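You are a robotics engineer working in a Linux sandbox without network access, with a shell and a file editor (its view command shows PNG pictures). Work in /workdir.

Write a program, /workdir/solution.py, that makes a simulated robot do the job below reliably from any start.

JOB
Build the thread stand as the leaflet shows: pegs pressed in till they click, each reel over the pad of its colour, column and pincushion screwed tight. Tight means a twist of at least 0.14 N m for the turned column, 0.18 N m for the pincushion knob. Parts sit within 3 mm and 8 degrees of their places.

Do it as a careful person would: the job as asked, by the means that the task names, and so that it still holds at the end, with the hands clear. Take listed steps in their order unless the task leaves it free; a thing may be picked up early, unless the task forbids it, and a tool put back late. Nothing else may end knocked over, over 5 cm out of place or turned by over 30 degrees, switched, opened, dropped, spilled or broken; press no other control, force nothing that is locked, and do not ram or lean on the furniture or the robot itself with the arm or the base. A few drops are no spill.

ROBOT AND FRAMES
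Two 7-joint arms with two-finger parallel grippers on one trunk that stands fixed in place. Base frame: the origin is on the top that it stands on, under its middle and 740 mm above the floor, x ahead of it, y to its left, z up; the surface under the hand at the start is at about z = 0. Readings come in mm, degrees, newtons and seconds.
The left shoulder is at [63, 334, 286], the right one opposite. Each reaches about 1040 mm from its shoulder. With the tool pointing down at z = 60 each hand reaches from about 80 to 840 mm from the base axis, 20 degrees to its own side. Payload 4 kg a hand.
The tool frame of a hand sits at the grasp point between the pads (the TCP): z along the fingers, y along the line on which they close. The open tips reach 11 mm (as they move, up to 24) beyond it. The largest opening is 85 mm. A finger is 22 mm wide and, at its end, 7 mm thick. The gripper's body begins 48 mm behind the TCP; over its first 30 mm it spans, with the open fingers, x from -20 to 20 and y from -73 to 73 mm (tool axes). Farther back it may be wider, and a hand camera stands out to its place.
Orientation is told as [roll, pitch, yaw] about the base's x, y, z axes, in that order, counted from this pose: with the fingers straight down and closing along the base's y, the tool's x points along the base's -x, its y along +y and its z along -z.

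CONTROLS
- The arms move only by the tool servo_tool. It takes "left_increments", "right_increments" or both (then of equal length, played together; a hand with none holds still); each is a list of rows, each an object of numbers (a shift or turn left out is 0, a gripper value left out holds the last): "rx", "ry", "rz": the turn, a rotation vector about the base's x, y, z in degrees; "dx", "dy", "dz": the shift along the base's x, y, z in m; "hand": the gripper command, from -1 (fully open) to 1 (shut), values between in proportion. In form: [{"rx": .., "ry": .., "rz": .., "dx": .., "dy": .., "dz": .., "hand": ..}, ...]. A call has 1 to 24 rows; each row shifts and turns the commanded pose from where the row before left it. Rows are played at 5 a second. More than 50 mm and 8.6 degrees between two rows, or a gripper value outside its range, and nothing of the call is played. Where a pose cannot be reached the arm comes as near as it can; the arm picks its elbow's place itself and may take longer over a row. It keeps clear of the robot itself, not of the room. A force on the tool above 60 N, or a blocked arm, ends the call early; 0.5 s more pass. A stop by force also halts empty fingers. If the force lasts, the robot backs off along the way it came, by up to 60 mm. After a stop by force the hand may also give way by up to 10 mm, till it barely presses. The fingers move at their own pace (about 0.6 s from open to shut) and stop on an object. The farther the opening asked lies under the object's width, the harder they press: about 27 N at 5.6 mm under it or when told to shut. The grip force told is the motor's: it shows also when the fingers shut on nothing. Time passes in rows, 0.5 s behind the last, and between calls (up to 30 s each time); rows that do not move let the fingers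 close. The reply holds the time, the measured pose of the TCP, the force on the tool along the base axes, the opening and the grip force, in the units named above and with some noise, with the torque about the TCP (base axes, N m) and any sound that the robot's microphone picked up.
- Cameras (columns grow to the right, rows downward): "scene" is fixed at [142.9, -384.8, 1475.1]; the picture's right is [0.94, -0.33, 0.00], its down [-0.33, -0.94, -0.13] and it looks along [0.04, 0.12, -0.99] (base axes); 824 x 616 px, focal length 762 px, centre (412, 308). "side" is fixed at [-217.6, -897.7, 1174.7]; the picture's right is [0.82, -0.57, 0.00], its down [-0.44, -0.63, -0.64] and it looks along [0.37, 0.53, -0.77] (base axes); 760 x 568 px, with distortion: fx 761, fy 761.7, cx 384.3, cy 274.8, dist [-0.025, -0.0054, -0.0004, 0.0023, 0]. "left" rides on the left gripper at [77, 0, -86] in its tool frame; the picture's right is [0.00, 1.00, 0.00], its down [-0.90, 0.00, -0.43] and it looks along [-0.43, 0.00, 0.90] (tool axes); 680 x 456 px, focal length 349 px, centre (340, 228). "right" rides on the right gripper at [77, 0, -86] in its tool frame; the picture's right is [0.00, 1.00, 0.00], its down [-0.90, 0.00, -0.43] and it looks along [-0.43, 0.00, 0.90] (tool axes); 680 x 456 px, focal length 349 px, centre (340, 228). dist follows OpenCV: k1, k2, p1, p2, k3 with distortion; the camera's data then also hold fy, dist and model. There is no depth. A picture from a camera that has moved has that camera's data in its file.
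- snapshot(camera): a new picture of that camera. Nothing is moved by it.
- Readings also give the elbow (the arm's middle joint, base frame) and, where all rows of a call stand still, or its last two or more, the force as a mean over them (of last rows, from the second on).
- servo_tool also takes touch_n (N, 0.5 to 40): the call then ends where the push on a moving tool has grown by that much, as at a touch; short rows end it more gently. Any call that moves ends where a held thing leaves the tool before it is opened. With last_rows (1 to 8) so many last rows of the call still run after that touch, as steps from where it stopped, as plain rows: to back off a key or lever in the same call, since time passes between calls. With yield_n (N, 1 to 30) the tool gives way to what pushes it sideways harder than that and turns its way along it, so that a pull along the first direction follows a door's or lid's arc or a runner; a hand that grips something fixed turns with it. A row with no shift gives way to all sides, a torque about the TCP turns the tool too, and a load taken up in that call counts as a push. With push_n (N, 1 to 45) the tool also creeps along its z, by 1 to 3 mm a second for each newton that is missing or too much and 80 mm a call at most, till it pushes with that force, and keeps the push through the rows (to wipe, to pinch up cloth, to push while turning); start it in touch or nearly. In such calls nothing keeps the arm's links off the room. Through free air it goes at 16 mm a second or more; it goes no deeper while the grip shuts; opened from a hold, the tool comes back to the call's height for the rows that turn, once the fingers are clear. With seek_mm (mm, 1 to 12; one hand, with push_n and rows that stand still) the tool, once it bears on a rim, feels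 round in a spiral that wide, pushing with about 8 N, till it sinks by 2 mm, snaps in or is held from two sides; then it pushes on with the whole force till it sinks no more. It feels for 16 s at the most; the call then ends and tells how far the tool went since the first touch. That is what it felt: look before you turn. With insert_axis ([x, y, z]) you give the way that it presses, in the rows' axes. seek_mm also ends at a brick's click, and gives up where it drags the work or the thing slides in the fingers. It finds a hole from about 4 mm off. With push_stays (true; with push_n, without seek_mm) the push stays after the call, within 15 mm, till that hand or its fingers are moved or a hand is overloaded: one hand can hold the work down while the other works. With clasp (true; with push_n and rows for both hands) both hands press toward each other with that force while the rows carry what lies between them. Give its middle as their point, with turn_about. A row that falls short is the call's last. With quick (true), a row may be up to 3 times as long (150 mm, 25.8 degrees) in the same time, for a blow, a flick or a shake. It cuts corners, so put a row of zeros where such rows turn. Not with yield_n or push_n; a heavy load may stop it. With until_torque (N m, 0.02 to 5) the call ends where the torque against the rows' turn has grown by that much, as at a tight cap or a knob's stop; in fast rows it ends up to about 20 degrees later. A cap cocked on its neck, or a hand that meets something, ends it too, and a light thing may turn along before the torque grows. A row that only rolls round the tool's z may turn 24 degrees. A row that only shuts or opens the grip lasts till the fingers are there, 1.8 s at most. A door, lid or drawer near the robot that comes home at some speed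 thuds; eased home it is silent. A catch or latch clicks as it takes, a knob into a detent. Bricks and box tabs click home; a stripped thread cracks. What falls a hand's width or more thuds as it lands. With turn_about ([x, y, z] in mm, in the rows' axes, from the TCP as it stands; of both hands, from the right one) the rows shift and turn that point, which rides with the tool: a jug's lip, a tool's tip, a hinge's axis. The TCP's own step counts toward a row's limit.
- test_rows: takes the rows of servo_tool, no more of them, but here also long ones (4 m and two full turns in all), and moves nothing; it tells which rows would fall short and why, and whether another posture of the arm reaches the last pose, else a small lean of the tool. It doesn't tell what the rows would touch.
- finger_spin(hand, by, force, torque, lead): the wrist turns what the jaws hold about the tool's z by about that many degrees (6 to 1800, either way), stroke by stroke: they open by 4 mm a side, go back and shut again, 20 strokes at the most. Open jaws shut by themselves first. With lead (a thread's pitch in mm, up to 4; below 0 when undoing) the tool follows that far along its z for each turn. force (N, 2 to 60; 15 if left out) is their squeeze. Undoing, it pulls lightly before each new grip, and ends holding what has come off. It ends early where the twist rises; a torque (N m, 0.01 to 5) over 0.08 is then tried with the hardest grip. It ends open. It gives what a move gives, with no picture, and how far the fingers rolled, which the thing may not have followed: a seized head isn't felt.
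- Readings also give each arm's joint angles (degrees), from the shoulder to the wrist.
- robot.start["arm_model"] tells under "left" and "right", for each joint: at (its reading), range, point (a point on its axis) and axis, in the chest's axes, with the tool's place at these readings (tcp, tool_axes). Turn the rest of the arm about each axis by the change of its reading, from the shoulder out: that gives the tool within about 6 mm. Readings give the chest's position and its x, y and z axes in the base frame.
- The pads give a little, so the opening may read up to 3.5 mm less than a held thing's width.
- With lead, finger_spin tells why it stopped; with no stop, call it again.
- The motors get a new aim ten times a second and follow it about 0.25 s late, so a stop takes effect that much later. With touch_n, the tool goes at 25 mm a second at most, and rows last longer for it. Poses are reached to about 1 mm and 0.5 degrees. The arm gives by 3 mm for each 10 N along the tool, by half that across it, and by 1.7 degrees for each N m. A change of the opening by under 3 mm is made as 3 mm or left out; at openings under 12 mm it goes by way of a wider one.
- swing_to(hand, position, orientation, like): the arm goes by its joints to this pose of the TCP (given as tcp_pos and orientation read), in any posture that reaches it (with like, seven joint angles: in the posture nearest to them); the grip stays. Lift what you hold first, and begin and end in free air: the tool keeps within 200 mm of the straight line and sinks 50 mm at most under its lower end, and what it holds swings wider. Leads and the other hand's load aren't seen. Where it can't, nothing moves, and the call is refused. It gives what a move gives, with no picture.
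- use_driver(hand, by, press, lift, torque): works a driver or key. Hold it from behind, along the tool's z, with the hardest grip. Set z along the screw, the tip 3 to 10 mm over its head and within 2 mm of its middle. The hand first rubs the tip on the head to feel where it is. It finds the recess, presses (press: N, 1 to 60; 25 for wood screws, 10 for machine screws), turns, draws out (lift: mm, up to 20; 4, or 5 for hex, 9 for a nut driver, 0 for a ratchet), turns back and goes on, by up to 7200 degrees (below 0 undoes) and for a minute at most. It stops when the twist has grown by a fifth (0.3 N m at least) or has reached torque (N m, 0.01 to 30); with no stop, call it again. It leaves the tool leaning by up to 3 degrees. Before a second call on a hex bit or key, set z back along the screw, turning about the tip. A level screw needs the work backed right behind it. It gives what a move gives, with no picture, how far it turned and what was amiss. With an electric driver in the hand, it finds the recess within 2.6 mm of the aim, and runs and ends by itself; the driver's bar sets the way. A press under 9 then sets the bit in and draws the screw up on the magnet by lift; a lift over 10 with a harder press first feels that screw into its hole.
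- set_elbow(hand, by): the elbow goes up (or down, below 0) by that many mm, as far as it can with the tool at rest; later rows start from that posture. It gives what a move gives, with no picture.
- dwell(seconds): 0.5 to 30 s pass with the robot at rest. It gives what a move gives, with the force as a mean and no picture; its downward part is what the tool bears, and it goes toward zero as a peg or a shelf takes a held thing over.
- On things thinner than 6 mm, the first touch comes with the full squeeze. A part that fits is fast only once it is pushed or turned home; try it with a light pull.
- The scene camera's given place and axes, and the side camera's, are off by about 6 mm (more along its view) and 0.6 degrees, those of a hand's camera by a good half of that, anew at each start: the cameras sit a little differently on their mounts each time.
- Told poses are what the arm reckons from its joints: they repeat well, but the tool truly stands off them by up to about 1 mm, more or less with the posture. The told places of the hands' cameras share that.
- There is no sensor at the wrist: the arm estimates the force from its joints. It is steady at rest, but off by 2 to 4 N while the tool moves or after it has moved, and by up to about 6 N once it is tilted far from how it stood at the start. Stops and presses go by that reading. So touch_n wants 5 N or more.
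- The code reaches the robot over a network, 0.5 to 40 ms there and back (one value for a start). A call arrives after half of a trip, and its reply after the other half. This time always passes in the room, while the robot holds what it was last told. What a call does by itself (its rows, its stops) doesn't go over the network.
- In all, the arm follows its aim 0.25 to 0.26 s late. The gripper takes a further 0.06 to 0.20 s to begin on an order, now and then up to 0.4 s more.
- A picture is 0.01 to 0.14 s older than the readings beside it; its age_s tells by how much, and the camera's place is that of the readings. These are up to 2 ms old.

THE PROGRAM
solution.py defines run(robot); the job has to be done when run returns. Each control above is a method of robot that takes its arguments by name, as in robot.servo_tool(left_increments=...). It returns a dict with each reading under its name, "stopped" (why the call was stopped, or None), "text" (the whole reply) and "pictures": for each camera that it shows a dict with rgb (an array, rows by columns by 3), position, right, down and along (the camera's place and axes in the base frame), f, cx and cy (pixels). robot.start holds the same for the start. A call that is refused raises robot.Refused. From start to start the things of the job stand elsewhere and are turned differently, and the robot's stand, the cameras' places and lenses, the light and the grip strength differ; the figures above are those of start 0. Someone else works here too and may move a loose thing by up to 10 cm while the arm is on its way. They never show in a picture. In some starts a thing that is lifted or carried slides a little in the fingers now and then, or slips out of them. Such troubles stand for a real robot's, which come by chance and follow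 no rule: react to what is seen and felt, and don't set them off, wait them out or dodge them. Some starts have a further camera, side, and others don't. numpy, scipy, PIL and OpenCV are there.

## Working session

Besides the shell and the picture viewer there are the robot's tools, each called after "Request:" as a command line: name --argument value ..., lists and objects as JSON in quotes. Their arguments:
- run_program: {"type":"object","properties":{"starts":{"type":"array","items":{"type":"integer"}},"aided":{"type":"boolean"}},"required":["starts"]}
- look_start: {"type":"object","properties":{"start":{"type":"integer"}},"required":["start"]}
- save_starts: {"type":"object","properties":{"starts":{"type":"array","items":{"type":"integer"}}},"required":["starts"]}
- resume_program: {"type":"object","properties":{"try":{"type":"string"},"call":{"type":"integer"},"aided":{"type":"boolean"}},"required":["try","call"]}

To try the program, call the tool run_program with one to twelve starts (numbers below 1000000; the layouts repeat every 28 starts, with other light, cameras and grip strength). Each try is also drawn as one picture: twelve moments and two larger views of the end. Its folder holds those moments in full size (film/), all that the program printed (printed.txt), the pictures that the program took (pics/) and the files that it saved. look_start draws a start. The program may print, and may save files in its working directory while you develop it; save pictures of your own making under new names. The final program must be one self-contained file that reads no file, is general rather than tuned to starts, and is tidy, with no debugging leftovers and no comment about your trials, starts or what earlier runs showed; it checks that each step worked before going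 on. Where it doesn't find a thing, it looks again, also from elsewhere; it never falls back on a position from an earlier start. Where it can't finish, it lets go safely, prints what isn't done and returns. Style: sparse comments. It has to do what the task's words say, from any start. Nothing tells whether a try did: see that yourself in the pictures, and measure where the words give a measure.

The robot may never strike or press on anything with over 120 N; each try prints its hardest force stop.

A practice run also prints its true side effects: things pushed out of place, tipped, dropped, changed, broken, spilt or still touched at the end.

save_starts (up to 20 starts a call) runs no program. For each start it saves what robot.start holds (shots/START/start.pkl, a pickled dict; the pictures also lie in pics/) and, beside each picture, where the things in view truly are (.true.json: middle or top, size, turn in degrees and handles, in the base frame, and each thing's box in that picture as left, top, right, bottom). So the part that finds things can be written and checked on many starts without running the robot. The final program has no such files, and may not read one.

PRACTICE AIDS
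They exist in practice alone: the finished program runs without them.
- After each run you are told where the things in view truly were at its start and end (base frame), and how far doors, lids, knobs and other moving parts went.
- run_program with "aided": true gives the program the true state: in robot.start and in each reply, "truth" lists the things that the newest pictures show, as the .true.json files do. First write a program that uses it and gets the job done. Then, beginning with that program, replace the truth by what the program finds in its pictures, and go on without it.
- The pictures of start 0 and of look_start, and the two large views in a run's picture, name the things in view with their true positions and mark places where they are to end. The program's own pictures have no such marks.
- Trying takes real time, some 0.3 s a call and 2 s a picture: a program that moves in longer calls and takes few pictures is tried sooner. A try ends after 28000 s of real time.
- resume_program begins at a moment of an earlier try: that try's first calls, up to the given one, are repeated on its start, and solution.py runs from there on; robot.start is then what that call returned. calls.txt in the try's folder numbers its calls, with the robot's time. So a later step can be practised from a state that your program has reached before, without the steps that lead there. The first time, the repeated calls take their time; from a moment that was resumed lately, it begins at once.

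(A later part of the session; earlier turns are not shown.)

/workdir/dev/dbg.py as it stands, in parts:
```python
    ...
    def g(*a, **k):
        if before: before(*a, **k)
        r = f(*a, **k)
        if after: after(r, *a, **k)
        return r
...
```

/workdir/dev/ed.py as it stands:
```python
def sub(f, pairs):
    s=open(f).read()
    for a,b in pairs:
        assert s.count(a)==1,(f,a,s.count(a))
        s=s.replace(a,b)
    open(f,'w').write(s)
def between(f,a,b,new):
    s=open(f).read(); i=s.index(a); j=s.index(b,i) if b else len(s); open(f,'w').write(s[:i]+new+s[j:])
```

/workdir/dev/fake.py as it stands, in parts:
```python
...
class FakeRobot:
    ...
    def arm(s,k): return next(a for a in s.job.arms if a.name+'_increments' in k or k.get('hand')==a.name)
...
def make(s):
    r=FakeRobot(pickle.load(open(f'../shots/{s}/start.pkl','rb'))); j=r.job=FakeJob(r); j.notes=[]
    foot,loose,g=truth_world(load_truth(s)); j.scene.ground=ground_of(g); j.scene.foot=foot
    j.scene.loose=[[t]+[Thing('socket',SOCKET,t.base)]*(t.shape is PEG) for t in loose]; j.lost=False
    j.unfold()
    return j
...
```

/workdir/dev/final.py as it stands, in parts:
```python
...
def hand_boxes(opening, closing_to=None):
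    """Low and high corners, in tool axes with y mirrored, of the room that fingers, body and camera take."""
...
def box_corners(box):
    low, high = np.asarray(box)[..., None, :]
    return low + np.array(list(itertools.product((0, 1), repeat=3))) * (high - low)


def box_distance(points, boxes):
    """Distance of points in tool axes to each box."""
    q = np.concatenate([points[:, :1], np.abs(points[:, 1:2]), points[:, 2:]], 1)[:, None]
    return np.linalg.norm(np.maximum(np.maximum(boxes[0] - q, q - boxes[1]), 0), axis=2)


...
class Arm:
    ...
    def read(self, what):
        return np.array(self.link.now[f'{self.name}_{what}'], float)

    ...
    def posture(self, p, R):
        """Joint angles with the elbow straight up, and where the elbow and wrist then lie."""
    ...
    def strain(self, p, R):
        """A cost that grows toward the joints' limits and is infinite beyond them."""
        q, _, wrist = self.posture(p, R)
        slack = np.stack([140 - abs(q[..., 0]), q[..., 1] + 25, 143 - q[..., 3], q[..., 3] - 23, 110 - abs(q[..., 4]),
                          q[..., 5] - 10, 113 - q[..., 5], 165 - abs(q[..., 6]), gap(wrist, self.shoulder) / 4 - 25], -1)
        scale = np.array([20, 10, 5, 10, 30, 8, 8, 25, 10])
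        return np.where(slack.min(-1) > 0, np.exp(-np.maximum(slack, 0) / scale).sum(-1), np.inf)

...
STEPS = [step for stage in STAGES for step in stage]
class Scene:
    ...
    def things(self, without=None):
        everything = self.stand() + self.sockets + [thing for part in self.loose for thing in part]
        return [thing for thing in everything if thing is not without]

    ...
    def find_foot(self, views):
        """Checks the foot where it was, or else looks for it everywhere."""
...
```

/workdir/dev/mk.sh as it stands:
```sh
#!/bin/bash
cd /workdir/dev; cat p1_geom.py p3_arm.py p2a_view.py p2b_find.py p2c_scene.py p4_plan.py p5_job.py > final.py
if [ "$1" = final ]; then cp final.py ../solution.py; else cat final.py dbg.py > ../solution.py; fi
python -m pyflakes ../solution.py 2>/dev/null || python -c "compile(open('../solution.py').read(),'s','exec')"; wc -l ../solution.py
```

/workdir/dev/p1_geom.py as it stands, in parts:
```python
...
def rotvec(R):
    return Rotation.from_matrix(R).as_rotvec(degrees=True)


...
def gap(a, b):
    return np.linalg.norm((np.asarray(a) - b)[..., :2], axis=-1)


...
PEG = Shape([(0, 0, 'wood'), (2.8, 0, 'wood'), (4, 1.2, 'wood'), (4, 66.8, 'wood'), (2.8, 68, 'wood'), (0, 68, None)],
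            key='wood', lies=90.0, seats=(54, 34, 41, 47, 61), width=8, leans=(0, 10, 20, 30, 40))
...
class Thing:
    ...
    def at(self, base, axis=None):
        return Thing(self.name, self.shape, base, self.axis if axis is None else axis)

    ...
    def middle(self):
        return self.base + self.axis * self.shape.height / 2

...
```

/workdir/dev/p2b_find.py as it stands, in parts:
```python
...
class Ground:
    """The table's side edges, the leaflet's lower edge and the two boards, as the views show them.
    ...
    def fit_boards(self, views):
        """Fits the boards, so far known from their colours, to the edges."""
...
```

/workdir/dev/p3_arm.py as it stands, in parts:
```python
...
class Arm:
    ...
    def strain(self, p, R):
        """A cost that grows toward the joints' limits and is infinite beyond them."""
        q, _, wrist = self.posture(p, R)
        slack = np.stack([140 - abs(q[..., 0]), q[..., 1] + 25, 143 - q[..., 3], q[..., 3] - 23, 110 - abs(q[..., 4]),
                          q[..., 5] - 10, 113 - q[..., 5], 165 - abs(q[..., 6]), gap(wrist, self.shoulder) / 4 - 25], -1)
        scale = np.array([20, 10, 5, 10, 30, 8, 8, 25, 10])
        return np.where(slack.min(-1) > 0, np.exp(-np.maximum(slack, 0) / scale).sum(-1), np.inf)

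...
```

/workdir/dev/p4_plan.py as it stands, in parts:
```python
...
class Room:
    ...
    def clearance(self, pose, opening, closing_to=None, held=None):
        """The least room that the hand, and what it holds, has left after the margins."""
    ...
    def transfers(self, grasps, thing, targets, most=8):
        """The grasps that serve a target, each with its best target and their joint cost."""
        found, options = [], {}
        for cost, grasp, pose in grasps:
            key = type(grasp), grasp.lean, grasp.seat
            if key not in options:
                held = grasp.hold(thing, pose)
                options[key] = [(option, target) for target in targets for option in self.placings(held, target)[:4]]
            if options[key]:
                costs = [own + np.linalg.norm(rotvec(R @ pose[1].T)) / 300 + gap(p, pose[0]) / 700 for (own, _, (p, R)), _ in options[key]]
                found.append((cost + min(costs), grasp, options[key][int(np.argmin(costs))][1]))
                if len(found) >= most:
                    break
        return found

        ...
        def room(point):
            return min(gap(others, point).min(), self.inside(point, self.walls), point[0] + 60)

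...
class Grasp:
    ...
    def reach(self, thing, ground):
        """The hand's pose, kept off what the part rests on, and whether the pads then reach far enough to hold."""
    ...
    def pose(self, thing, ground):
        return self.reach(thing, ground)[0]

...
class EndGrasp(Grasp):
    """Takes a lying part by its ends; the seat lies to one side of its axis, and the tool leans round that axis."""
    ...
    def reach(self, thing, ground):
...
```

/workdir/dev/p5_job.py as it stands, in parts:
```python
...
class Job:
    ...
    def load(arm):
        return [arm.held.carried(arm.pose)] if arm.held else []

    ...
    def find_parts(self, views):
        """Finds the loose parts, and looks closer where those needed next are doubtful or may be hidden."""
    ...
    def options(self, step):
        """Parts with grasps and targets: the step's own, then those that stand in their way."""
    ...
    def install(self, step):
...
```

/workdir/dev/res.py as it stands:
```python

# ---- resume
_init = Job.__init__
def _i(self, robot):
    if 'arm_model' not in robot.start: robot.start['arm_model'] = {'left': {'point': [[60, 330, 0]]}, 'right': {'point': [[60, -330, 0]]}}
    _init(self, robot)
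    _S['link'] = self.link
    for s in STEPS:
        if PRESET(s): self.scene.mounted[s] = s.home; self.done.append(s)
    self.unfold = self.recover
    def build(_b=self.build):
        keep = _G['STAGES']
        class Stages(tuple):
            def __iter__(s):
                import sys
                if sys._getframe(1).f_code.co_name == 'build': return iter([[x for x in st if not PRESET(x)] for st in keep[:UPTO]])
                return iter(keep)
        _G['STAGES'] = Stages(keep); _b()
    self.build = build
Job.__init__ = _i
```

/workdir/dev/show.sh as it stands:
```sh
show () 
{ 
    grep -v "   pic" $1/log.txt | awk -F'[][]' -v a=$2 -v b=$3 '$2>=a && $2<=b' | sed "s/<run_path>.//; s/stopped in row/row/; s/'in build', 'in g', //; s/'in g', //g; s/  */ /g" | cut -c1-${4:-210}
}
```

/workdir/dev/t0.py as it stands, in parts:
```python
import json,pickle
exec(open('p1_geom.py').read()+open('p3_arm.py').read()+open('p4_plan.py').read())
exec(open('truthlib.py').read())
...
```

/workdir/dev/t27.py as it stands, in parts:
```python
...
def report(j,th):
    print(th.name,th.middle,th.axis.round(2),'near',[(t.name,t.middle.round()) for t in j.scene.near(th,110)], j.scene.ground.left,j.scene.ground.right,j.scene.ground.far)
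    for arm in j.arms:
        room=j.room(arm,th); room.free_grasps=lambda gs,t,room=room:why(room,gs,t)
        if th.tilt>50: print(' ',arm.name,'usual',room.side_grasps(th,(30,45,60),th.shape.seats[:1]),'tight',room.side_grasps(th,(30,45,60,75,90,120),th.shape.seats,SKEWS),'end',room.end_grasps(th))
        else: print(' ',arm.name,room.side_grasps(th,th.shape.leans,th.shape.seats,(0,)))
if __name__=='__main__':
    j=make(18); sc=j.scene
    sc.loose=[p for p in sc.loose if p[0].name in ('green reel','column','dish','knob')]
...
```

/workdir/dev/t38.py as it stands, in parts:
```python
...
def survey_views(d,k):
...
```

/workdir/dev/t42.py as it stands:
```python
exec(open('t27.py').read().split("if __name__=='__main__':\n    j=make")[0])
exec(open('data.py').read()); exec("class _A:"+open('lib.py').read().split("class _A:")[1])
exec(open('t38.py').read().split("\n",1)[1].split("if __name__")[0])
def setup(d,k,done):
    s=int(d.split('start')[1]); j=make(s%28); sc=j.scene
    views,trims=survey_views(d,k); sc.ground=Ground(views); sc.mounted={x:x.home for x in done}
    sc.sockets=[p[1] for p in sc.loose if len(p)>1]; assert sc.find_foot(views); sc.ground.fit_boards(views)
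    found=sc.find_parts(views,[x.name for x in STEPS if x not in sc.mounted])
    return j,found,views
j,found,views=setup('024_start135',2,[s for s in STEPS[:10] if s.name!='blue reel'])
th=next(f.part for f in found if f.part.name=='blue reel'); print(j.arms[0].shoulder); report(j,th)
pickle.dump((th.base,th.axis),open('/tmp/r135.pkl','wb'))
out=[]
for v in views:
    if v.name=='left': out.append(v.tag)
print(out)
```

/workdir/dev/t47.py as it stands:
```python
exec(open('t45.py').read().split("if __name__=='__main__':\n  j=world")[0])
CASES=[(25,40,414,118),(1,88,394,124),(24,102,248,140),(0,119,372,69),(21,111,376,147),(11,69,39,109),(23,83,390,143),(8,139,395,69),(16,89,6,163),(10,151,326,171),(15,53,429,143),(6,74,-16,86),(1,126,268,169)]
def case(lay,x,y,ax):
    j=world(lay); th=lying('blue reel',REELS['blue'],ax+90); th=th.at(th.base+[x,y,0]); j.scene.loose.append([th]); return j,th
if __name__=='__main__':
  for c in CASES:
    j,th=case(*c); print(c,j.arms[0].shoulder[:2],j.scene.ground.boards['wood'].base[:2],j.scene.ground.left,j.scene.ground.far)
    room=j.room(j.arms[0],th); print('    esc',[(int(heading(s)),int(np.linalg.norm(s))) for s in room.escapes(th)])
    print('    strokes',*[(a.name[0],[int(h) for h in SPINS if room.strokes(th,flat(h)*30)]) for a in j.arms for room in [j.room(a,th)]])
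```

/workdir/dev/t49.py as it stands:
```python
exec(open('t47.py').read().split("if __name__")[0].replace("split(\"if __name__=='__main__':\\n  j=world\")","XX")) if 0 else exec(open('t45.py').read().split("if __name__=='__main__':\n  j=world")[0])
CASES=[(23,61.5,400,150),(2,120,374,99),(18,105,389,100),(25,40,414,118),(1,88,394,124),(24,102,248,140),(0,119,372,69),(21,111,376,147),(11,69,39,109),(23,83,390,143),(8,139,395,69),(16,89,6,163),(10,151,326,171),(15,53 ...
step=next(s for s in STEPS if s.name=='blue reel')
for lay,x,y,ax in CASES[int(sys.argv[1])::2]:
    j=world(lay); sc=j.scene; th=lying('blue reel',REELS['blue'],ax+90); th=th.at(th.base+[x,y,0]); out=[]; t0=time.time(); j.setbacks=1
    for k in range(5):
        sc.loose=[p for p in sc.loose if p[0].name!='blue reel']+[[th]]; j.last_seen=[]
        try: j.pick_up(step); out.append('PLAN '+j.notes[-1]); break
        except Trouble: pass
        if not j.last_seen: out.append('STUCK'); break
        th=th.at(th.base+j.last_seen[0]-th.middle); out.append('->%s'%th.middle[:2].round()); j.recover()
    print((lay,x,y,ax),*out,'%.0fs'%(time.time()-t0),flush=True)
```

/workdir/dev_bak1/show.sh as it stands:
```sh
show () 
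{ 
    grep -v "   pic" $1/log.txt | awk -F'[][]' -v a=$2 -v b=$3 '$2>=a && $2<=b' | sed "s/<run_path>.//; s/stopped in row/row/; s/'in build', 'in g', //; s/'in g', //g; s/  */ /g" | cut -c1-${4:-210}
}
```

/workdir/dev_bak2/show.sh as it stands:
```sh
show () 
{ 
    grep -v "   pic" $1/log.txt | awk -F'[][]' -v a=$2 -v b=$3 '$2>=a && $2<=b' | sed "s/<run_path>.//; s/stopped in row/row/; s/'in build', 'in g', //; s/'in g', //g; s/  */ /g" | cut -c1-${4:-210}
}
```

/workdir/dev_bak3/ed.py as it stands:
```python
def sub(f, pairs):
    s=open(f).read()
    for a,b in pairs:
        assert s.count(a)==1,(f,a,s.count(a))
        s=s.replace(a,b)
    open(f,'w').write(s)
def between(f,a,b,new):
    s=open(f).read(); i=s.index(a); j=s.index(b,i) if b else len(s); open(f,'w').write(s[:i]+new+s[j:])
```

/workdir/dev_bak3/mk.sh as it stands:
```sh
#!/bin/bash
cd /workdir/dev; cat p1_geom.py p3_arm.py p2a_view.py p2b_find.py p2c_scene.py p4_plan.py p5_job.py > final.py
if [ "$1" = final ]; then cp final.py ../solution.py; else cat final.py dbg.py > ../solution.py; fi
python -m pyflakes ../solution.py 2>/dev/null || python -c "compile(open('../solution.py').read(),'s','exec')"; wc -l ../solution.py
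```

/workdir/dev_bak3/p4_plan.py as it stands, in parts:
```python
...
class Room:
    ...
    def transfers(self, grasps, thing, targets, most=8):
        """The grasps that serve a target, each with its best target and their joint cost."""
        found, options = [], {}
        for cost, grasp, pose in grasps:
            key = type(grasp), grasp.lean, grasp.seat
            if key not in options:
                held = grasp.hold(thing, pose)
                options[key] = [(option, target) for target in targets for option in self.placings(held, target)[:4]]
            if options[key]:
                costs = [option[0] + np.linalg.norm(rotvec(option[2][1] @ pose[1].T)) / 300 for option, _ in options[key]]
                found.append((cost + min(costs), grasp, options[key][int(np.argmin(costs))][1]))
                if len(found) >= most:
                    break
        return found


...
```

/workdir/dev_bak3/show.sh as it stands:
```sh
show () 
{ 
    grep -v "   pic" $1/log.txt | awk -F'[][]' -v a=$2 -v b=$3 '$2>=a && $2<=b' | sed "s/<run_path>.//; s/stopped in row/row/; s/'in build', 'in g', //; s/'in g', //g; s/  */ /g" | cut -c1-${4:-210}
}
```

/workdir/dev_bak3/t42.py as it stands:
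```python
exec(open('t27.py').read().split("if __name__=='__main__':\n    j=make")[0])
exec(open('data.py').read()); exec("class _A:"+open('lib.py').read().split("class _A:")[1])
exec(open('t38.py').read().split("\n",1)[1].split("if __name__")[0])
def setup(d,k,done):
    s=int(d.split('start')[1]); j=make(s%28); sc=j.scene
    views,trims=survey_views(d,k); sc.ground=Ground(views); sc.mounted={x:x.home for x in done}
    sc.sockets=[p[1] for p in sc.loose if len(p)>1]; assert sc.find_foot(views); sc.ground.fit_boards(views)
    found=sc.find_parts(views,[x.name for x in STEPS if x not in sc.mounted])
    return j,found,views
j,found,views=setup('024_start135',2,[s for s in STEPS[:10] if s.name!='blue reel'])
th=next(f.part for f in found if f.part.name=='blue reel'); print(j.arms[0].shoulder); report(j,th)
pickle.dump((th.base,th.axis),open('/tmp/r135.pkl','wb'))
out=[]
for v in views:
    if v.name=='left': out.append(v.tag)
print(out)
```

```bash
cd /workdir/dev; cat > t51.py <<'E'
exec(open('t27.py').read().split("if __name__=='__main__':\n    j=make")[0])
def scene(lay,k,b,a):
    j=make(lay); sc=j.scene; step=STEPS[5+k]
    sc.mounted={s:s.home for s in STEPS[:5+k]}; sc.sockets=[p[1] for p in sc.loose if len(p)>1]
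    sc.loose=[p for p in sc.loose if p[0].name not in [s.name for s in sc.mounted]]
    part=next(p for p in sc.loose if p[0].name==step.name); th=part[0]=part[0].at(b,a); return j,step,th
ALL=sum([pickle.load(open('/tmp/stuck%d.pkl'%i,'rb')) for i in (2,3,4)],[])
if __name__=='__main__':
  for c in ALL:
    j,step,th=scene(*c); print('LAYOUT',c[0]); report(j,th); print('   options',[(p[0].name,g.arm.name[0],type(g).__name__[0],g.lean,t is None) for p,g,t in itertools.islice(j.options(step),5)])
    j.setbacks=1; j.notes=[]
    try: j.install(step)
    except Trouble as e: print('  ',e,j.notes,j.last_seen)
E
OMP_NUM_THREADS=1 python t51.py
```

```text
LAYOUT 2
white reel [120.5 373.5  16. ] [ 0.2 -1.   0. ] near [] 580.0 -710.0 463.0
  left usual {'nohold': 56, 'flat': 4, 'ground/wall': 3, 'joint': 9} tight {'nohold': 1596, 'flat': 60, 'ground/wall': 71, 'joint': 430, 'robot': 3} end {'ground/wall': 30, 'joint': 240}
  right usual {'nohold': 56, 'flat': 4, 'joint': 10, 'robot': 2} tight {'nohold': 1596, 'flat': 60, 'joint': 325, 'ground/wall': 12, 'robot': 167} end {'joint': 130, 'robot': 120, 'ground/wall': 20}
   options []
   the white reel is out of reach [] [array([ 83. , 438.5,  16. ])]
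LAYOUT 18
white reel [105.  388.6  16. ] [ 0.2 -1.   0. ] near [] 630.0 -660.0 413.0
  left usual {'nohold': 56, 'flat': 4, 'ground/wall': 3, 'joint': 9} tight {'nohold': 1596, 'flat': 60, 'ground/wall': 70, 'joint': 432, 'robot': 2} end {'ground/wall': 30, 'joint': 240}
  right usual {'nohold': 56, 'flat': 4, 'joint': 10, 'robot': 2} tight {'nohold': 1596, 'flat': 60, 'joint': 341, 'ground/wall': 12, 'robot': 151} end {'joint': 182, 'robot': 68, 'ground/wall': 20}
   options []
   the white reel is out of reach [] [array([ 52. , 441.7,  16. ])]
LAYOUT 1
blue reel [200.2 276.7  16. ] [0.9 0.4 0. ] near [('red pad', array([212., 186.,  27.])), ('white pad', array([247., 240.,  27.])), ('peg', array([212., 186.,  56.])), ('peg', array([247., 240.,  56.])), ('red reel', array([212., 186.,  55.]))] 830.0 -460.0 413.0
  left usual {'nohold': 56, 'flat': 4, 'ground/wall': 2, 'things': 1, 'joint': 9} tight {'nohold': 1596, 'flat': 60, 'ground/wall': 55, 'things': 58, 'joint': 388, 'both': 3} end {'joint': 219, 'ground/wall': 33, 'things': 15, 'fits': 3}
  right usual {'nohold': 56, 'flat': 4, 'joint': 6, 'ground/wall': 3, 'both': 3} tight {'nohold': 1596, 'flat': 60, 'joint': 148, 'ground/wall': 52, 'things': 180, 'both': 48, 'robot': 70, 'ok': 6} end {'joint': 120, 'robot': 28, 'ok': 15, 'things': 92, 'ground/wall': 15}
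   options []
   the blue reel is out of reach [] [array([135.2, 239.2,  16. ])]
LAYOUT 27
yellow reel [125.8 349.7  16. ] [0.2 1.  0. ] near [] 580.0 -710.0 463.0
  left usual {'nohold': 56, 'flat': 4, 'ground/wall': 3, 'joint': 9} tight {'nohold': 1596, 'flat': 60, 'ground/wall': 70, 'joint': 431, 'robot': 3} end {'joint': 240, 'ground/wall': 30}
  right usual {'nohold': 56, 'flat': 4, 'joint': 12} tight {'nohold': 1596, 'flat': 60, 'joint': 309, 'robot': 187, 'ground/wall': 8} end {'joint': 72, 'ground/wall': 29, 'robot': 169}
   options []
   the yellow reel is out of reach [] [array([118.1, 378.7,  16. ])]
LAYOUT 2
yellow reel [115.2 289.6  16. ] [ 0.3  1.  -0. ] near [('white reel', array([164., 298.,  15.]))] 580.0 -710.0 463.0
  left usual {'nohold': 56, 'flat': 4, 'ground/wall': 3, 'joint': 9} tight {'nohold': 1596, 'flat': 60, 'ground/wall': 62, 'joint': 430, 'both': 8, 'robot': 4} end {'joint': 240, 'ground/wall': 30}
  right usual {'nohold': 56, 'flat': 4, 'joint': 12} tight {'nohold': 1596, 'flat': 60, 'joint': 310, 'both': 140, 'robot': 48, 'ground/wall': 6} end {'joint': 30, 'ground/wall': 45, 'robot': 109, 'both': 83, 'things': 3}
   options []
   the yellow reel is out of reach [] []
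LAYOUT 14
blue reel [92.8  2.7 16. ] [ 0.6 -0.8  0. ] near [] 430.0 -860.0 413.0
  left usual {'nohold': 56, 'flat': 4, 'ground/wall': 2, 'robot': 1, 'joint': 9} tight {'nohold': 1596, 'flat': 60, 'ground/wall': 49, 'robot': 209, 'shaft': 10, 'joint': 236} end {'ground/wall': 55, 'joint': 67, 'robot': 141, 'shaft': 4, 'fits': 3}
  right usual {'nohold': 56, 'flat': 4, 'ground/wall': 4, 'joint': 6, 'robot': 2} tight {'nohold': 1596, 'flat': 60, 'ground/wall': 64, 'joint': 195, 'shaft': 6, 'robot': 235, 'both': 4} end {'ground/wall': 44, 'robot': 121, 'shaft': 4, 'joint': 101}
   options []
   the blue reel is out of reach [] [array([112.2,  75.2,  16. ])]
```

```bash
cd /workdir/dev; sed -i 's/165 - abs(q\[..., 6\])/173 - abs(q[..., 6])/' p3_arm.py; grep -c "173 - abs" p3_arm.py; (OMP_NUM_THREADS=1 python t49.py 0 > f1.out 2>&1 & OMP_NUM_THREADS=1 python t49.py 1 > f2.out 2>&1; wait); cat f1.out f2.out;  OMP_NUM_THREADS=1 python t51.py | grep -E "LAYOUT|options|out of"
```

```text
1
(23, 61.5, 400, 150) ->[  2. 400.] PLAN blu*:l-45 19s
(18, 105, 389, 100) ->[ 52. 442.] ->[ 31. 463.] ->[ 63. 495.] PLAN blu*:El-30 37s
(1, 88, 394, 124) ->[114. 379.] ->[ 91. 418.] PLAN blu*:l-45 29s
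(0, 119, 372, 69) ->[ 89. 424.] STUCK 25s
(11, 69, 39, 109) ->[16. 92.] PLAN blu*:r60 15s
(8, 139, 395, 69) ->[118. 416.] ->[ 89. 424.] STUCK 35s
(10, 151, 326, 171) STUCK 5s
(6, 74, -16, 86) ->[ 74. -76.] PLAN blu*:l-45 19s
(2, 120, 374, 99) ->[ 82. 439.] ->[ 60. 478.] ->[ 31. 470.] ->[ 57. 485.] ->[ 31. 470.] 48s
(25, 40, 414, 118) STUCK 17s
(24, 102, 248, 140) ->[123. 269.] ->[138. 295.] STUCK 40s
(21, 111, 376, 147) STUCK 23s
(23, 83, 390, 143) STUCK 17s
(16, 89, 6, 163) ->[112. -33.] PLAN blu*:l-45 13s
(15, 53, 429, 143) ->[ 14. 452.] ->[ 35. 473.] PLAN blu*:Er45 66s
(1, 126, 268, 169) ->[165. 290.] PLAN blu*:r75 19s
LAYOUT 2
   options []
   the white reel is out of reach [] [array([ 83. , 438.5,  16. ])]
LAYOUT 18
   options []
   the white reel is out of reach [] [array([ 52. , 441.7,  16. ])]
LAYOUT 1
   options []
   the blue reel is out of reach [] [array([135.2, 239.2,  16. ])]
LAYOUT 27
   options []
   the yellow reel is out of reach [] [array([118.1, 378.7,  16. ])]
LAYOUT 2
   options []
   the yellow reel is out of reach [] []
LAYOUT 14
   options []
   the blue reel is out of reach [] [array([112.2,  75.2,  16. ])]
```

```bash
cd /workdir/dev; cat > t52.py <<'E'
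exec(open('t51.py').read().split("if __name__=='__main__':\n  for c")[0])
for c in (ALL[0],ALL[3]):
  j,step,th=scene(*c); sc=j.scene; print(th.middle)
  arm=j.arms[0]; room=j.room(arm,th)
  for c in itertools.product((False,True),(0,9,-9),(-60,-45,45,60),(0,12,-12)):
    g=EndGrasp(arm,th,*c); pose,holds=g.reach(th,sc.ground); p,R=pose
    q=arm.posture(p,R)[0]
    if R[2,0]<0 or abs(q[0])>60: continue
    boxes=hand_boxes(g.gape,g.shape.width)
    corners = p + box_corners([boxes[0] * [1, 0, 1] - boxes[1] * [0, 1, 0], boxes[1]]) @ R.T
    local=(room.robot-p)@R
    print(c,holds,np.isfinite(arm.strain(*pose)),q.round(),'low',corners[...,2].min(1).round()[:4],'robot',box_distance(local,boxes).min(0).round(),room.clearance(pose,g.gape,g.shape.width).round())
E
OMP_NUM_THREADS=1 python t52.py
```

```text
[120.5 373.5  16. ]
(True, 0, 45, 0) True False [-16.  50.   0. 135.   7.  40. 179.] low [ 1. 14. 24. 44.] robot [ 0. 13. 23. 42. 46. 81.  0. 61.] -10.0
(True, 0, 45, 12) True False [-25.  50.   0. 134.   4.  41. 180.] low [ 1. 15. 25. 44.] robot [ 5. 19. 28. 47. 51. 86.  2. 66.] -8.0
(True, 0, 45, -12) True False [ -7.  50.   0. 136.  10.  39. 178.] low [ 1. 15. 25. 44.] robot [ 0.  6. 15. 33. 37. 72.  1. 52.] -10.0
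(True, 0, 60, 0) True False [-15.  61.   0. 123.   6.  56. 179.] low [ 1. 10. 14. 28.] robot [  1.  17.  32.  56.  70. 113.  29. 102.] -9.0
(True, 0, 60, 12) True False [-25.  61.   0. 123.   3.  56. 180.] low [ 1. 11. 15. 28.] robot [  6.  23.  38.  60.  74. 117.  33. 107.] -4.0
(True, 0, 60, -12) True False [ -5.  61.   0. 124.   8.  54. 179.] low [ 1. 11. 15. 28.] robot [  0.   9.  24.  47.  61. 104.  23.  93.] -10.0
(True, 9, 45, 0) True False [-16.  50.   0. 137.   8.  38. 179.] low [ 1. 14. 24. 44.] robot [ 0.  5. 14. 33. 37. 72.  0. 52.] -10.0
(True, 9, 45, 12) True False [-25.  50.   0. 136.   4.  39. 179.] low [ 1. 15. 25. 44.] robot [ 0. 10. 19. 38. 42. 77.  0. 57.] -10.0
(True, 9, 45, -12) True False [ -7.  50.   0. 138.  11.  37. 178.] low [ 1. 15. 25. 44.] robot [ 0.  0.  6. 24. 28. 63.  0. 43.] -10.0
(True, 9, 60, 0) True False [-15.  61.   0. 125.   6.  54. 179.] low [ 1. 10. 14. 28.] robot [  0.   9.  23.  47.  61. 104.  20.  93.] -10.0
(True, 9, 60, 12) True False [-25.  61.   0. 124.   3.  55. 180.] low [ 1. 11. 15. 28.] robot [  0.  14.  29.  51.  65. 108.  24.  98.] -10.0
(True, 9, 60, -12) True False [ -6.  61.   0. 126.   9.  53. 179.] low [ 1. 11. 15. 28.] robot [ 0.  3. 15. 38. 52. 95. 15. 84.] -10.0
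(True, -9, 45, 0) True False [-16.  50.   0. 134.   7.  41. 179.] low [ 1. 14. 24. 44.] robot [ 8. 22. 32. 51. 55. 90.  5. 70.] -5.0
(True, -9, 45, 12) True False [-25.  50.   0. 133.   4.  42. 180.] low [ 1. 15. 25. 44.] robot [13. 28. 37. 56. 60. 95.  9. 75.] -1.0
(True, -9, 45, -12) True False [ -6.  50.   0. 135.  10.  40. 179.] low [ 1. 15. 25. 44.] robot [ 3. 14. 24. 42. 46. 81.  2. 61.] -8.0
(True, -9, 60, 0) True False [-15.  61.   0. 122.   6.  57. 180.] low [ 1. 10. 14. 28.] robot [  9.  26.  41.  65.  78. 122.  38. 111.] -1.0
(True, -9, 60, 12) True False [-24.  61.   0. 121.   3.  58. 180.] low [ 1. 11. 15. 28.] robot [ 14.  32.  47.  69.  83. 126.  42. 116.] 4.0
(True, -9, 60, -12) True False [ -5.  61.   0. 123.   8.  56. 179.] low [ 1. 11. 15. 28.] robot [  4.  18.  33.  56.  70. 113.  32. 102.] -6.0
[125.8 349.7  16. ]
(False, 0, 45, 0) True False [  5.  50.   0. 136.   7.  39. 179.] low [ 1. 14. 24. 44.] robot [ 1.  8. 16. 36. 40. 75.  0. 55.] -10.0
(False, 0, 45, 12) True False [ -4.  50.   0. 135.   4.  39. 179.] low [ 1. 15. 25. 44.] robot [ 2. 13. 23. 41. 45. 80.  0. 60.] -10.0
(False, 0, 45, -12) True False [ 14.  50.   0. 137.  11.  37. 178.] low [ 1. 15. 25. 44.] robot [ 0.  1.  9. 27. 32. 67.  0. 47.] -10.0
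(False, 0, 60, 0) True False [  6.  61.   0. 124.   6.  54. 179.] low [ 1. 10. 14. 28.] robot [  1.  11.  26.  50.  64. 107.  23.  96.] -9.0
(False, 0, 60, 12) True False [ -4.  61.   0. 124.   3.  55. 180.] low [ 1. 11. 15. 28.] robot [  3.  17.  32.  54.  68. 111.  27. 101.] -7.0
(False, 0, 60, -12) True False [ 16.  61.   0. 126.   8.  53. 179.] low [ 1. 11. 15. 28.] robot [ 0.  5. 18. 41. 55. 98. 18. 88.] -10.0
(False, 9, 45, 0) True False [  5.  51.   0. 138.   8.  37. 178.] low [ 1. 14. 24. 44.] robot [ 1.  1.  7. 27. 31. 66.  0. 46.] -10.0
(False, 9, 45, 12) True False [ -4.  50.   0. 137.   4.  38. 179.] low [ 1. 15. 25. 44.] robot [ 0.  6. 14. 32. 36. 71.  0. 51.] -10.0
(False, 9, 45, -12) True False [ 14.  51.   0. 139.  11.  35. 177.] low [ 1. 15. 25. 44.] robot [ 0.  0.  0. 18. 23. 58.  0. 38.] -10.0
(False, 9, 60, 0) True False [  6.  61.   0. 126.   6.  53. 179.] low [ 1. 10. 14. 28.] robot [ 1.  5. 17. 41. 55. 98. 14. 87.] -9.0
(False, 9, 60, 12) True False [ -4.  61.   0. 125.   3.  54. 180.] low [ 1. 11. 15. 28.] robot [  0.   9.  23.  46.  59. 102.  18.  92.] -10.0
(False, 9, 60, -12) True False [ 16.  62.   0. 127.   9.  52. 179.] low [ 1. 11. 15. 28.] robot [ 0.  0. 10. 33. 46. 89. 10. 79.] -10.0
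(False, -9, 45, 0) True False [  5.  50.   0. 135.   7.  40. 179.] low [ 1. 14. 24. 44.] robot [ 3. 16. 25. 45. 49. 84.  1. 64.] -9.0
(False, -9, 45, 12) True False [ -4.  50.   0. 134.   4.  41. 180.] low [ 1. 15. 25. 44.] robot [ 8. 22. 31. 50. 54. 89.  4. 69.] -6.0
(False, -9, 45, -12) True False [ 15.  50.   0. 136.  10.  39. 179.] low [ 1. 15. 25. 44.] robot [ 0.  9. 18. 36. 41. 76.  0. 56.] -10.0
(False, -9, 60, 0) True False [  6.  61.   0. 123.   6.  56. 180.] low [ 1. 10. 14. 28.] robot [  4.  20.  35.  59.  72. 116.  32. 105.] -6.0
(False, -9, 60, 12) True False [ -4.  61.   0. 122.   3.  57. 180.] low [ 1. 11. 15. 28.] robot [  9.  26.  41.  63.  77. 120.  36. 110.] -1.0
(False, -9, 60, -12) True False [ 16.  61.   0. 124.   8.  55. 179.] low [ 1. 11. 15. 28.] robot [  0.  13.  27.  50.  64. 107.  27.  97.] -10.0
```

```bash
cd /workdir/dev; sed -i 's/173 - abs(q\[..., 6\])/165 - abs(q[..., 6])/' p3_arm.py; ./mk.sh; cat res.py >> ../solution.py; echo "PRESET = lambda s: s in STEPS[:10] and s.name != 'blue reel'; UPTO = 2" >> ../solution.py
```

```text
2133 ../solution.py
```

Request:
resume_program --try "024_start135" --call 291 --aided true

```text
start 135: the program ran to its end; ended at 1029 s after 412 calls; force stops 0; side effects: none; picture: runs/025_start135/film.png
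truly, at the start (base frame, mm): thread stand foot middle [226.0, 189.0, 18.0], turned -94.0 degrees; red cotton reel middle [298.0, 389.0, 31.0], turned -77.0 degrees; yellow cotton reel middle [159.0, 529.0, 31.0], turned -145.0 degrees; green cotton reel middle [290.0, 559.0, 31.0], turned 66.0 degrees; blue cotton reel middle [107.0, 431.0, 23.0], turned -69.0 degrees; white cotton reel middle [193.0, 475.0, 31.0], turned 13.0 degrees; pin dish middle [264.0, -238.0, 13.0], turned -39.0 degrees; wooden peg middle [175.0, 20.0, 42.0], turned -90.0 degrees; wooden peg middle [175.0, -30.0, 42.0], turned -90.0 degrees; wooden peg middle [175.0, -80.0, 42.0], turned -90.0 degrees; wooden peg middle [175.0, -130.0, 42.0], turned -90.0 degrees; wooden peg middle [175.0, -180.0, 42.0], turned -90.0 degrees; turned column middle [250.0, 20.0, 63.0], turned -90.0 degrees; pincushion knob middle [281.0, -111.0, 33.0], turned 107.0 degrees; thread stand leaflet middle [547.0, 99.0, 133.0], turned -91.0 degrees; thread stand board middle [280.0, -80.0, 12.0], turned -90.0 degrees
truly, at the end (base frame, mm): thread stand foot middle [226.0, 189.0, 18.0], turned -94.0 degrees; red cotton reel middle [172.0, 193.0, 56.0], turned -82.0 degrees; yellow cotton reel middle [205.0, 138.0, 56.0], turned 114.0 degrees; green cotton reel middle [268.0, 154.0, 56.0], turned -1.0 degrees; blue cotton reel middle [61.0, 400.0, 15.0], turned 61.0 degrees; white cotton reel middle [212.0, 243.0, 56.0], turned -41.0 degrees; pin dish middle [264.0, -238.0, 13.0], turned -38.0 degrees; wooden peg middle [171.0, 193.0, 56.0], turned -76.0 degrees; wooden peg middle [206.0, 138.0, 56.0], turned -89.0 degrees; wooden peg middle [268.0, 154.0, 56.0], turned -101.0 degrees; wooden peg middle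 [273.0, 219.0, 56.0], turned -91.0 degrees; wooden peg middle [213.0, 243.0, 56.0], turned -79.0 degrees; turned column middle [250.0, 20.0, 63.0], turned -90.0 degrees; pincushion knob middle [281.0, -111.0, 33.0], turned 107.0 degrees; reel board middle [280.0, 450.0, 9.0], turned -90.0 degrees; thread stand board middle [280.0, -80.0, 12.0], turned -90.0 degrees
Setback: the blue reel is out of reach.
Setback: the blue reel is out of reach.
Setback: the blue reel is out of reach.
Setback: the blue reel is out of reach.
Setback: the blue reel is out of reach.
Setback: the blue reel is out of reach.
Setback: the blue reel is out of reach.
Setback: the blue reel is out of reach.
Setback: the blue reel is out of reach.
Setback: the blue reel is out of reach.
Setback: the blue reel is out of reach.
Giving up: the blue reel could not be fitted.
Not done: blue reel, column, dish, knob.
sim 1029 s, real 671 s
```

```bash
cd /workdir/runs; . ../dev/show.sh; show 025_start135 0 9999 330 | grep -v swing_to | head -40
```

```text
[416] TROUBLE NoneType: None []
[417] SURVEY call 1
[436] foot found True foot [224.4 184.8 17.5] t0.0 err [-1.6 -4.2 -0.5] tt0 [0.82, 0.82]
[452] test_rows every row is in reach
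[466] trim left [-2.9 0.3 -3. 0.2 -0.3 -0.1] [0.89, 0.89]
[488] trim right [ 2. -0.4 4. -0.1 0. -0.1] [0.84, 0.84]
[488] parts 4 dis[264, -238, 13]/7?0.75 blu[61, 400, 16]/89 col[249, 19, 62]/0 kno[281, -111, 33]/0 ground -455.0 820.0 425.0 12
[488] STEP blue reel call 39
[488] TROUBLE Trouble: the blue reel is out of reach ['in install', 'in fetch', 'in pick_up']
[501] SURVEY call 40
[533] foot found True foot [226.7 189.6 17.5] t0.0 err [ 0.7 0.6 -0.5] tt0 [0.88, 0.88]
[533] parts 4 dis[264, -238, 13]/7?0.82 blu[61, 400, 16]/90 col[250, 20, 62]/1 kno[280, -111, 33]/0 ground -455.0 820.0 425.0 12
[533] STEP blue reel call 65
[556] test_rows left hand would fall short: row 23, 24 (row 23: the arm would meet the robot's body; short by 22.0 mm and 0.0 degrees; no clear posture reaches the last pose from here; it does with the tool turned by [-30.0, 0.0, 0.0] degrees about the base axes)
[556] test_rows left hand would fall short: row 15, 16 (row 15: the arm would meet the robot's body; short by 22.0 mm and 0.0 degrees; no clear posture reaches the last pose from here; it does with the tool turned by [-30.0, 0.0, 0.0] degrees about the base axes)
[556] test_rows left hand would fall short: row 23, 24 (row 23: the arm would meet the robot's body; short by 22.0 mm and 0.0 degrees; no clear posture reaches the last pose from here)
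[556] test_rows left hand would fall short: row 15, 16 (row 15: the arm would meet the robot's body; short by 22.0 mm and 0.0 degrees; no clear posture reaches the last pose from here)
[556] test_rows left hand would fall short: row 18 (row 18: the arm would meet the robot's body; short by 51.0 mm and 0.0 degrees; no clear posture reaches the last pose from here; it does with the tool turned by [-30.0, 0.0, 0.0] degrees about the base axes)
[556] test_rows left hand would fall short: row 24 (row 24: the arm would meet the robot's body; short by 51.0 mm and 0.0 degrees; no clear posture reaches the last pose from here; it does with the tool turned by [-30.0, 0.0, 0.0] degrees about the base axes)
[556] test_rows left hand would fall short: row 16, 17 (row 16: the arm would meet the robot's body; short by 15.0 mm and 0.0 degrees; no clear posture reaches the last pose from here)
[556] test_rows left hand would fall short: row 23, 24 (row 23: the arm would meet the robot's body; short by 22.0 mm and 0.0 degrees; no clear posture reaches the last pose from here)
[556] test_rows left hand would fall short: row 15, 16 (row 15: the arm would meet the robot's body; short by 22.0 mm and 0.0 degrees; no clear posture reaches the last pose from here)
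[556] test_rows left hand would fall short: row 18 (row 18: the arm would meet the robot's body; short by 37.0 mm and 0.0 degrees; no clear posture reaches the last pose from here; it does with the tool turned by [-21.0, -14.0, 16.0] degrees about the base axes)
[556] test_rows left hand would fall short: row 24 (row 24: the arm would meet the robot's body; short by 37.0 mm and 0.0 degrees; no clear posture reaches the last pose from here; it does with the tool turned by [-30.0, 0.0, 0.0] degrees about the base axes)
[556] test_rows left hand would fall short: row 16, 17 (row 16: the arm would meet the robot's body; short by 15.0 mm and 0.0 degrees; no clear posture reaches the last pose from here)
[556] test_rows left hand would fall short: row 23, 24 (row 23: the arm would meet the robot's body; short by 22.0 mm and 0.0 degrees; no clear posture reaches the last pose from here)
[556] test_rows left hand would fall short: row 15, 16 (row 15: the arm would meet the robot's body; short by 22.0 mm and 0.0 degrees; no clear posture reaches the last pose from here)
[556] TROUBLE Trouble: the blue reel is out of reach ['in install', 'in fetch', 'in pick_up']
[556] SURVEY call 67
[585] foot found True foot [226.7 189.5 17.5] t0.0 err [ 0.7 0.5 -0.5] tt0 [0.88, 0.88]
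[585] parts 4 col[248, 20, 62]/0 dis[265, -238, 13]/7?0.71 blu[61, 400, 16]/90 kno[280, -111, 33]/0 ground -455.0 825.0 425.0 12
[585] STEP blue reel call 89
[609] test_rows left hand would fall short: row 24 (row 24: the arm would meet the robot's body; short by 65.0 mm and 0.0 degrees; no clear posture reaches the last pose from here; it does with the tool turned by [-30.0, 0.0, 0.0] degrees about the base axes)
[609] test_rows left hand would fall short: row 15, 16 (row 15: the arm would meet the robot's body; short by 22.0 mm and 0.0 degrees; no clear posture reaches the last pose from here; it does with the tool turned by [-30.0, 0.0, 0.0] degrees about the base axes)
[609] test_rows left hand would fall short: row 24 (row 24: the arm would meet the robot's body; short by 56.0 mm and 0.0 degrees; no clear posture reaches the last pose from here)
[609] test_rows left hand would fall short: row 15, 16 (row 15: the arm would meet the robot's body; short by 22.0 mm and 0.0 degrees; no clear posture reaches the last pose from here)
[609] test_rows left hand would fall short: row 18 (row 18: the arm would meet the robot's body; short by 52.0 mm and 0.0 degrees; no clear posture reaches the last pose from here; it does with the tool turned by [-30.0, 0.0, 0.0] degrees about the base axes)
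[609] test_rows left hand would fall short: row 24 (row 24: the arm would meet the robot's body; short by 21.0 mm and 0.0 degrees; no clear posture reaches the last pose from here; it does with the tool turned by [-30.0, 0.0, 0.0] degrees about the base axes)
[609] test_rows left hand would fall short: row 15, 16 (row 15: the arm would meet the robot's body; short by 16.0 mm and 0.0 degrees; no clear posture reaches the last pose from here)
[609] test_rows left hand would fall short: row 24 (row 24: the arm would meet the robot's body; short by 49.0 mm and 0.0 degrees; no clear posture reaches the last pose from here)
```

```bash
cd /workdir/dev; cp ../dev_bak3/p1_geom.py ../dev_bak3/p4_plan.py ../dev_bak3/p5_job.py . ; python - <<'E'
from ed import sub
sub('p4_plan.py', [("""                costs = [option[0] + np.linalg.norm(rotvec(option[2][1] @ pose[1].T)) / 300 for option, _ in options[key]]
""", """                costs = [own + np.linalg.norm(rotvec(R @ pose[1].T)) / 300 + gap(p, pose[0]) / 700 for (own, _, (p, R)), _ in options[key]]
""")])
E
for f in p1_geom p2a_view p2b_find p2c_scene p3_arm p4_plan p5_job; do diff ../dev_bak3/$f.py $f.py; done
cat > t53.py <<'E'
exec(open('t42.py').read().split("j,found,views=")[0])
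d='024_start129'
for k,done in ((0,[]),(1,STEPS[:2]),(2,STEPS[:2]+STEPS[3:5]),(3,STEPS[:2]+STEPS[3:5])):
    j,found,views=setup(d,k,done)
    print(k,*['%s%s/%.0f%s' % (p.part.name[:3], p.part.middle.round().astype(int).tolist(), p.part.tilt, '' if p.clear else '?%.2f' % p.support) for p in found])
E
(OMP_NUM_THREADS=1 python t53.py > f1.out 2>&1 & OMP_NUM_THREADS=1 python fake.py > f2.out 2>&1; wait); cat f1.out f2.out
```

```text
338c338,339
<         self.likely = self.support > (0.6 if part.shape is PEG else 0.5) and self.like > 0
---
>         printed = not ground.holds(part.middle, 15) and (not plain or (part.shape is PEG and part.tilt < 50))
>         self.likely = self.support > (0.6 if part.shape is PEG else 0.5) and self.like > 0 and not printed
339a341
>         self.clear |= seated and self.support > 0.5 and self.like > 1.3
153c153
<                 costs = [option[0] + np.linalg.norm(rotvec(option[2][1] @ pose[1].T)) / 300 for option, _ in options[key]]
---
>                 costs = [own + np.linalg.norm(rotvec(R @ pose[1].T)) / 300 + gap(p, pose[0]) / 700 for (own, _, (p, R)), _ in options[key]]
0 gre[298, 365, 22]/1 whi[270, 270, 31]/1 dis[316, -484, 14]/8?0.72 kno[375, -287, 33]/0?0.60 col[303, -236, 62]/1?0.65 yel[225, 375, 16]/90?0.91 blu[154, 144, 22]/0?0.72 red[407, 112, 31]/1?0.65
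1 peg[225, -331, 42]/2 peg[226, -381, 42]/1 peg[226, -431, 42]/1 kno[374, -283, 33]/2 col[303, -231, 62]/0 yel[223, 374, 16]/89 gre[294, 362, 22]/0 blu[151, 143, 22]/0 whi[267, 268, 30]/1 red[403, 111, 30]/1 dis[315, -479, 15]/8?0.65
2 peg[225, -331, 42]/1 kno[374, -283, 33]/1 col[303, -231, 62]/0 yel[223, 373, 16]/90 gre[294, 362, 22]/0 blu[150, 143, 22]/0 whi[266, 268, 31]/1 red[403, 111, 30]/1 dis[316, -480, 15]/8?0.66
3 peg[226, -331, 42]/1 yel[222, 374, 16]/90 gre[294, 362, 22]/0 red[403, 112, 31]/1 whi[266, 268, 30]/1 dis[316, -480, 14]/8?0.69 kno[374, -284, 33]/2?0.66 col[300, -231, 63]/1?0.62 blu[149, 142, 22]/0?0.64
0 peg:l0 peg:l10 peg:r-20 peg:r-10 peg:r-10 red:r0 yel:r0 gre:l-10 blu:l0 whi:r0 col:r-10 regrip dis:r0 kno:r0 7s
1 peg:r0 peg:r0 peg:r0 peg:r-10 peg:r-10 red:l-10 yel:l-10 gre:r0 blu:r10 whi:l-20 col:r0 dis:r-15 kno:r0 6s
2 peg:l0 peg:l0 peg:l0 peg:l10 peg:r-20 red:r0 yel:r0 gre:r0 blu*:r-30 whi*:r-45 col:l0 dis:r-8 kno:r0 6s
3 peg:r0 peg:r0 peg:l0 peg:l0 peg:l0 red:l-10 yel:l-20 gre:r0 blu*:l60 STAND blu:l0 whi:l-30 col:l0 dis:r-8 kno:r0 10s
4 peg:l0 peg:l0 peg:l0 peg:l0 peg:l-20 red:l-20 yel:r-10 gre:r0 blu:r0 whi:l-20 col:l0 dis:r-8 kno:l0 7s
5 peg:l0 peg:l10 peg:r-20 peg:r-10 peg:r-10 red:r0 yel:r0 gre:r0 blu:r0 whi*:r-45 col:r-10 regrip dis:r-8 kno:r0 6s
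6 peg:l0 peg:l0 peg:l10 peg:l20 peg:r-20 red:r0 yel:r0 gre*:r-60 blu:r-10 whi:r0 col:l0 dis:r-15 kno:r-10 regrip 7s
7 peg:l0 peg:l0 peg:l10 peg:l20 peg:r-20 red:r0 yel:r0 gre:r0 blu:r-20 whi*:r60 STAND whi:r-20 col:l0 dis:r-15 kno:r-10 regrip 12s
8 peg:l0 peg:l10 peg:r-20 peg:r-10 peg:r-10 red:r0 yel:r0 gre:r0 blu*:r-45 whi:r0 col:r-10 regrip dis:r0 kno:r0 6s
9 peg:l0 peg:l0 peg:l0 peg:l10 peg:r-20 red:r0 yel:r0 gre:r0 blu:r0 whi:r0 col:l0 dis:r-8 kno:r0 7s
10 peg:r0 peg:r0 peg:r0 peg:r0 peg:l-10 red:l-20 yel*:l60 STAND yel:l-30 gre:l-20 blu:l-20 whi:l-20 col:r0 dis:r-8 kno:r0 7s
11 peg:l0 peg:l0 peg:l10 peg:l20 peg:r-20 red:r-10 yel:r-10 gre:l-10 blu:l-20 whi:r-20 col:l0 dis:r-15 kno:r-10 regrip 7s
12 peg:l0 peg:l10 peg:r-20 peg:r-10 peg:r-10 red:r0 yel:r0 gre:l0 blu:l0 whi:r0 col:r-10 regrip dis:r-8 kno:r0 6s
13 peg:l0 peg:l10 peg:r-20 peg:r-10 peg:r-10 red:r0 yel:r0 gre:r0 blu*:r-45 whi:r0 col:r-10 regrip dis:r-8 kno:r0 6s
14 peg:l10 peg:l20 peg:r-20 peg:r-10 peg:r-20 red:l0 yel*:l60 STAND yel:r-10 gre:r0 blu:l0 whi:l-20 col:l10 regrip dis:r-8 kno:r0 12s
15 peg:l0 peg:l0 peg:l0 peg:l10 peg:r-20 red:r0 yel:r0 gre:r0 blu:r0 whi:r0 col:l0 dis:l8 kno:l0 7s
16 peg:r0 peg:r0 peg:r0 peg:r-10 peg:r-10 red*:l75 RELAY red*:l60 STAND red:l-10 yel:l-20 gre:l-20 blu:l-30 whi:l-30 col:r0 dis:r-15 kno:r0 14s
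17 peg:l0 peg:l0 peg:l0 peg:l10 peg:r-20 red:r0 yel*:r60 STAND yel:l0 gre:l-10 blu:r0 whi:r0 col:l0 dis:r-8 kno:r0 13s
18 peg:l0 peg:l0 peg:l0 peg:l0 peg:l-20 red:l0 yel:r0 gre*:r-45 STAND gre:r0 blu:r-20 whi:l-45 col:l0 dis:l0 kno:l0 13s
19 peg:l0 peg:l0 peg:l0 peg:l10 peg:r-20 red:r0 yel:r0 gre:r0 blu:r0 whi:r0 col:l0 dis:r-8 kno:r0 7s
20 peg:l0 peg:l10 peg:r-20 peg:r-10 peg:r-10 red:r0 yel:r0 gre:r0 blu:r-10 whi:r0 col:r-10 regrip dis:r0 kno:r0 7s
21 peg:l0 peg:l10 peg:r-20 peg:r-10 peg:r-10 red:l0 yel:r-10 gre*:l60 STAND gre:l0 blu:l0 whi*:r-45 col:r-10 regrip dis:r0 kno:r0 10s
22 peg:l0 peg:l10 peg:r-20 peg:r-10 peg:r-10 red:r0 yel:r0 gre:r-10 blu*:r-45 whi:r0 col:r-10 regrip dis:r0 kno:r0 6s
23 peg:r0 peg:r0 peg:r0 peg:r-10 peg:r-10 red:r10 yel:l-20 gre:l-10 blu:l-30 whi:l-20 col:r0 dis:r-15 kno:r0 6s
24 peg:r0 peg:r0 peg:r0 peg:r0 peg:r-10 red:l-10 yel:l-20 gre:l-30 blu:l-30 whi:l-10 col:r0 dis:r-8 kno:r0 6s
25 peg:l0 peg:l0 peg:l0 peg:l10 peg:r-20 red:r0 yel:r-10 gre:r0 blu:r0 whi:r0 col:l0 dis:r-8 kno:r0 8s
26 peg:l0 peg:l10 peg:r-20 peg:r-10 peg:r-10 red:r-10 yel:r0 gre:r0 blu:r-10 whi:r0 col:r-10 regrip dis:r-8 kno:r-10 regrip 7s
27 peg:l0 peg:l0 peg:l0 peg:l10 peg:r-20 red:r0 yel:r-20 gre*:r60 STAND gre:l-10 blu:r0 whi:r0 col:l0 dis:r-8 kno:r0 12s
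```

```bash
cd /workdir/dev; python - <<'E'
from ed import sub
sub('p2b_find.py', [("""        self.clear |= seated and self.support > 0.5 and self.like > 1.3
""", """        self.clear |= bool(seated or things[1:]) and self.support > 0.5 and self.like > 1.3
""")])
E
cat > t54.py <<'E'
exec(open('t42.py').read().split("j,found,views=")[0])
ds=[os.path.basename(d) for d in sorted(glob.glob('../runs/024_*')+glob.glob('../runs/018_*')+glob.glob('../runs/017_*')) if os.path.exists(d+'/log.txt')]
for d in ds[int(sys.argv[1])::2]:
    j=make(int(d.split('start')[1])%28); sc=j.scene; truth=[p[0] for p in sc.loose]; sc.loose=[]; sc.sockets=[]
    try: views,trims=survey_views(d,0)
    except Exception as e: print(d,'skip'); continue
    if len(trims)<2 or not views: print(d,'skip'); continue
    for v in views: v.eye.trim=trims[v.name]
    sc.ground=Ground(views); assert sc.find_foot(views); sc.ground.fit_boards(views)
    found=sc.find_parts(views,[x.name for x in STEPS])
    err=[min(np.linalg.norm(t.middle-f.part.middle) for t in truth if t.name==f.part.name) for f in found]
    print(d,len(found),'pegs clear',sum(f.clear for f in found if f.part.shape is PEG),'minS %.2f'%min(f.support for f in found if f.part.shape is PEG),'bad',[(f.part.name,f.part.middle.round(),round(e)) for f,e in zip(found,err) if e>7],flush=True)
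E
(OMP_NUM_THREADS=1 python t54.py 0 > f1.out 2>&1 & OMP_NUM_THREADS=1 python t54.py 1 > f2.out 2>&1; wait); cat f1.out f2.out
```

```text
017_start100 13 pegs clear 5 minS 0.75 bad []
017_start102 13 pegs clear 5 minS 0.84 bad []
017_start104 skip
017_start106 13 pegs clear 5 minS 0.85 bad []
017_start108 13 pegs clear 5 minS 0.79 bad []
018_start104 13 pegs clear 5 minS 0.78 bad []
018_start111 13 pegs clear 5 minS 0.86 bad []
018_start113 13 pegs clear 5 minS 0.81 bad []
018_start115 13 pegs clear 5 minS 0.73 bad []
018_start117 13 pegs clear 5 minS 0.87 bad []
024_start126 13 pegs clear 5 minS 0.85 bad []
024_start130 13 pegs clear 5 minS 0.86 bad []
024_start132 13 pegs clear 5 minS 0.77 bad []
024_start134 13 pegs clear 5 minS 0.79 bad []
017_start101 13 pegs clear 5 minS 0.65 bad []
017_start103 13 pegs clear 5 minS 0.67 bad []
017_start105 13 pegs clear 5 minS 0.83 bad []
017_start107 13 pegs clear 5 minS 0.78 bad []
017_start109 13 pegs clear 5 minS 0.85 bad []
018_start110 13 pegs clear 5 minS 0.86 bad []
018_start112 13 pegs clear 5 minS 0.89 bad []
018_start114 13 pegs clear 5 minS 0.81 bad []
018_start116 13 pegs clear 5 minS 0.84 bad []
018_start118 13 pegs clear 5 minS 0.79 bad []
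024_start129 13 pegs clear 5 minS 0.70 bad []
024_start131 13 pegs clear 5 minS 0.80 bad []
024_start133 13 pegs clear 5 minS 0.85 bad []
024_start135 13 pegs clear 5 minS 0.81 bad []
```

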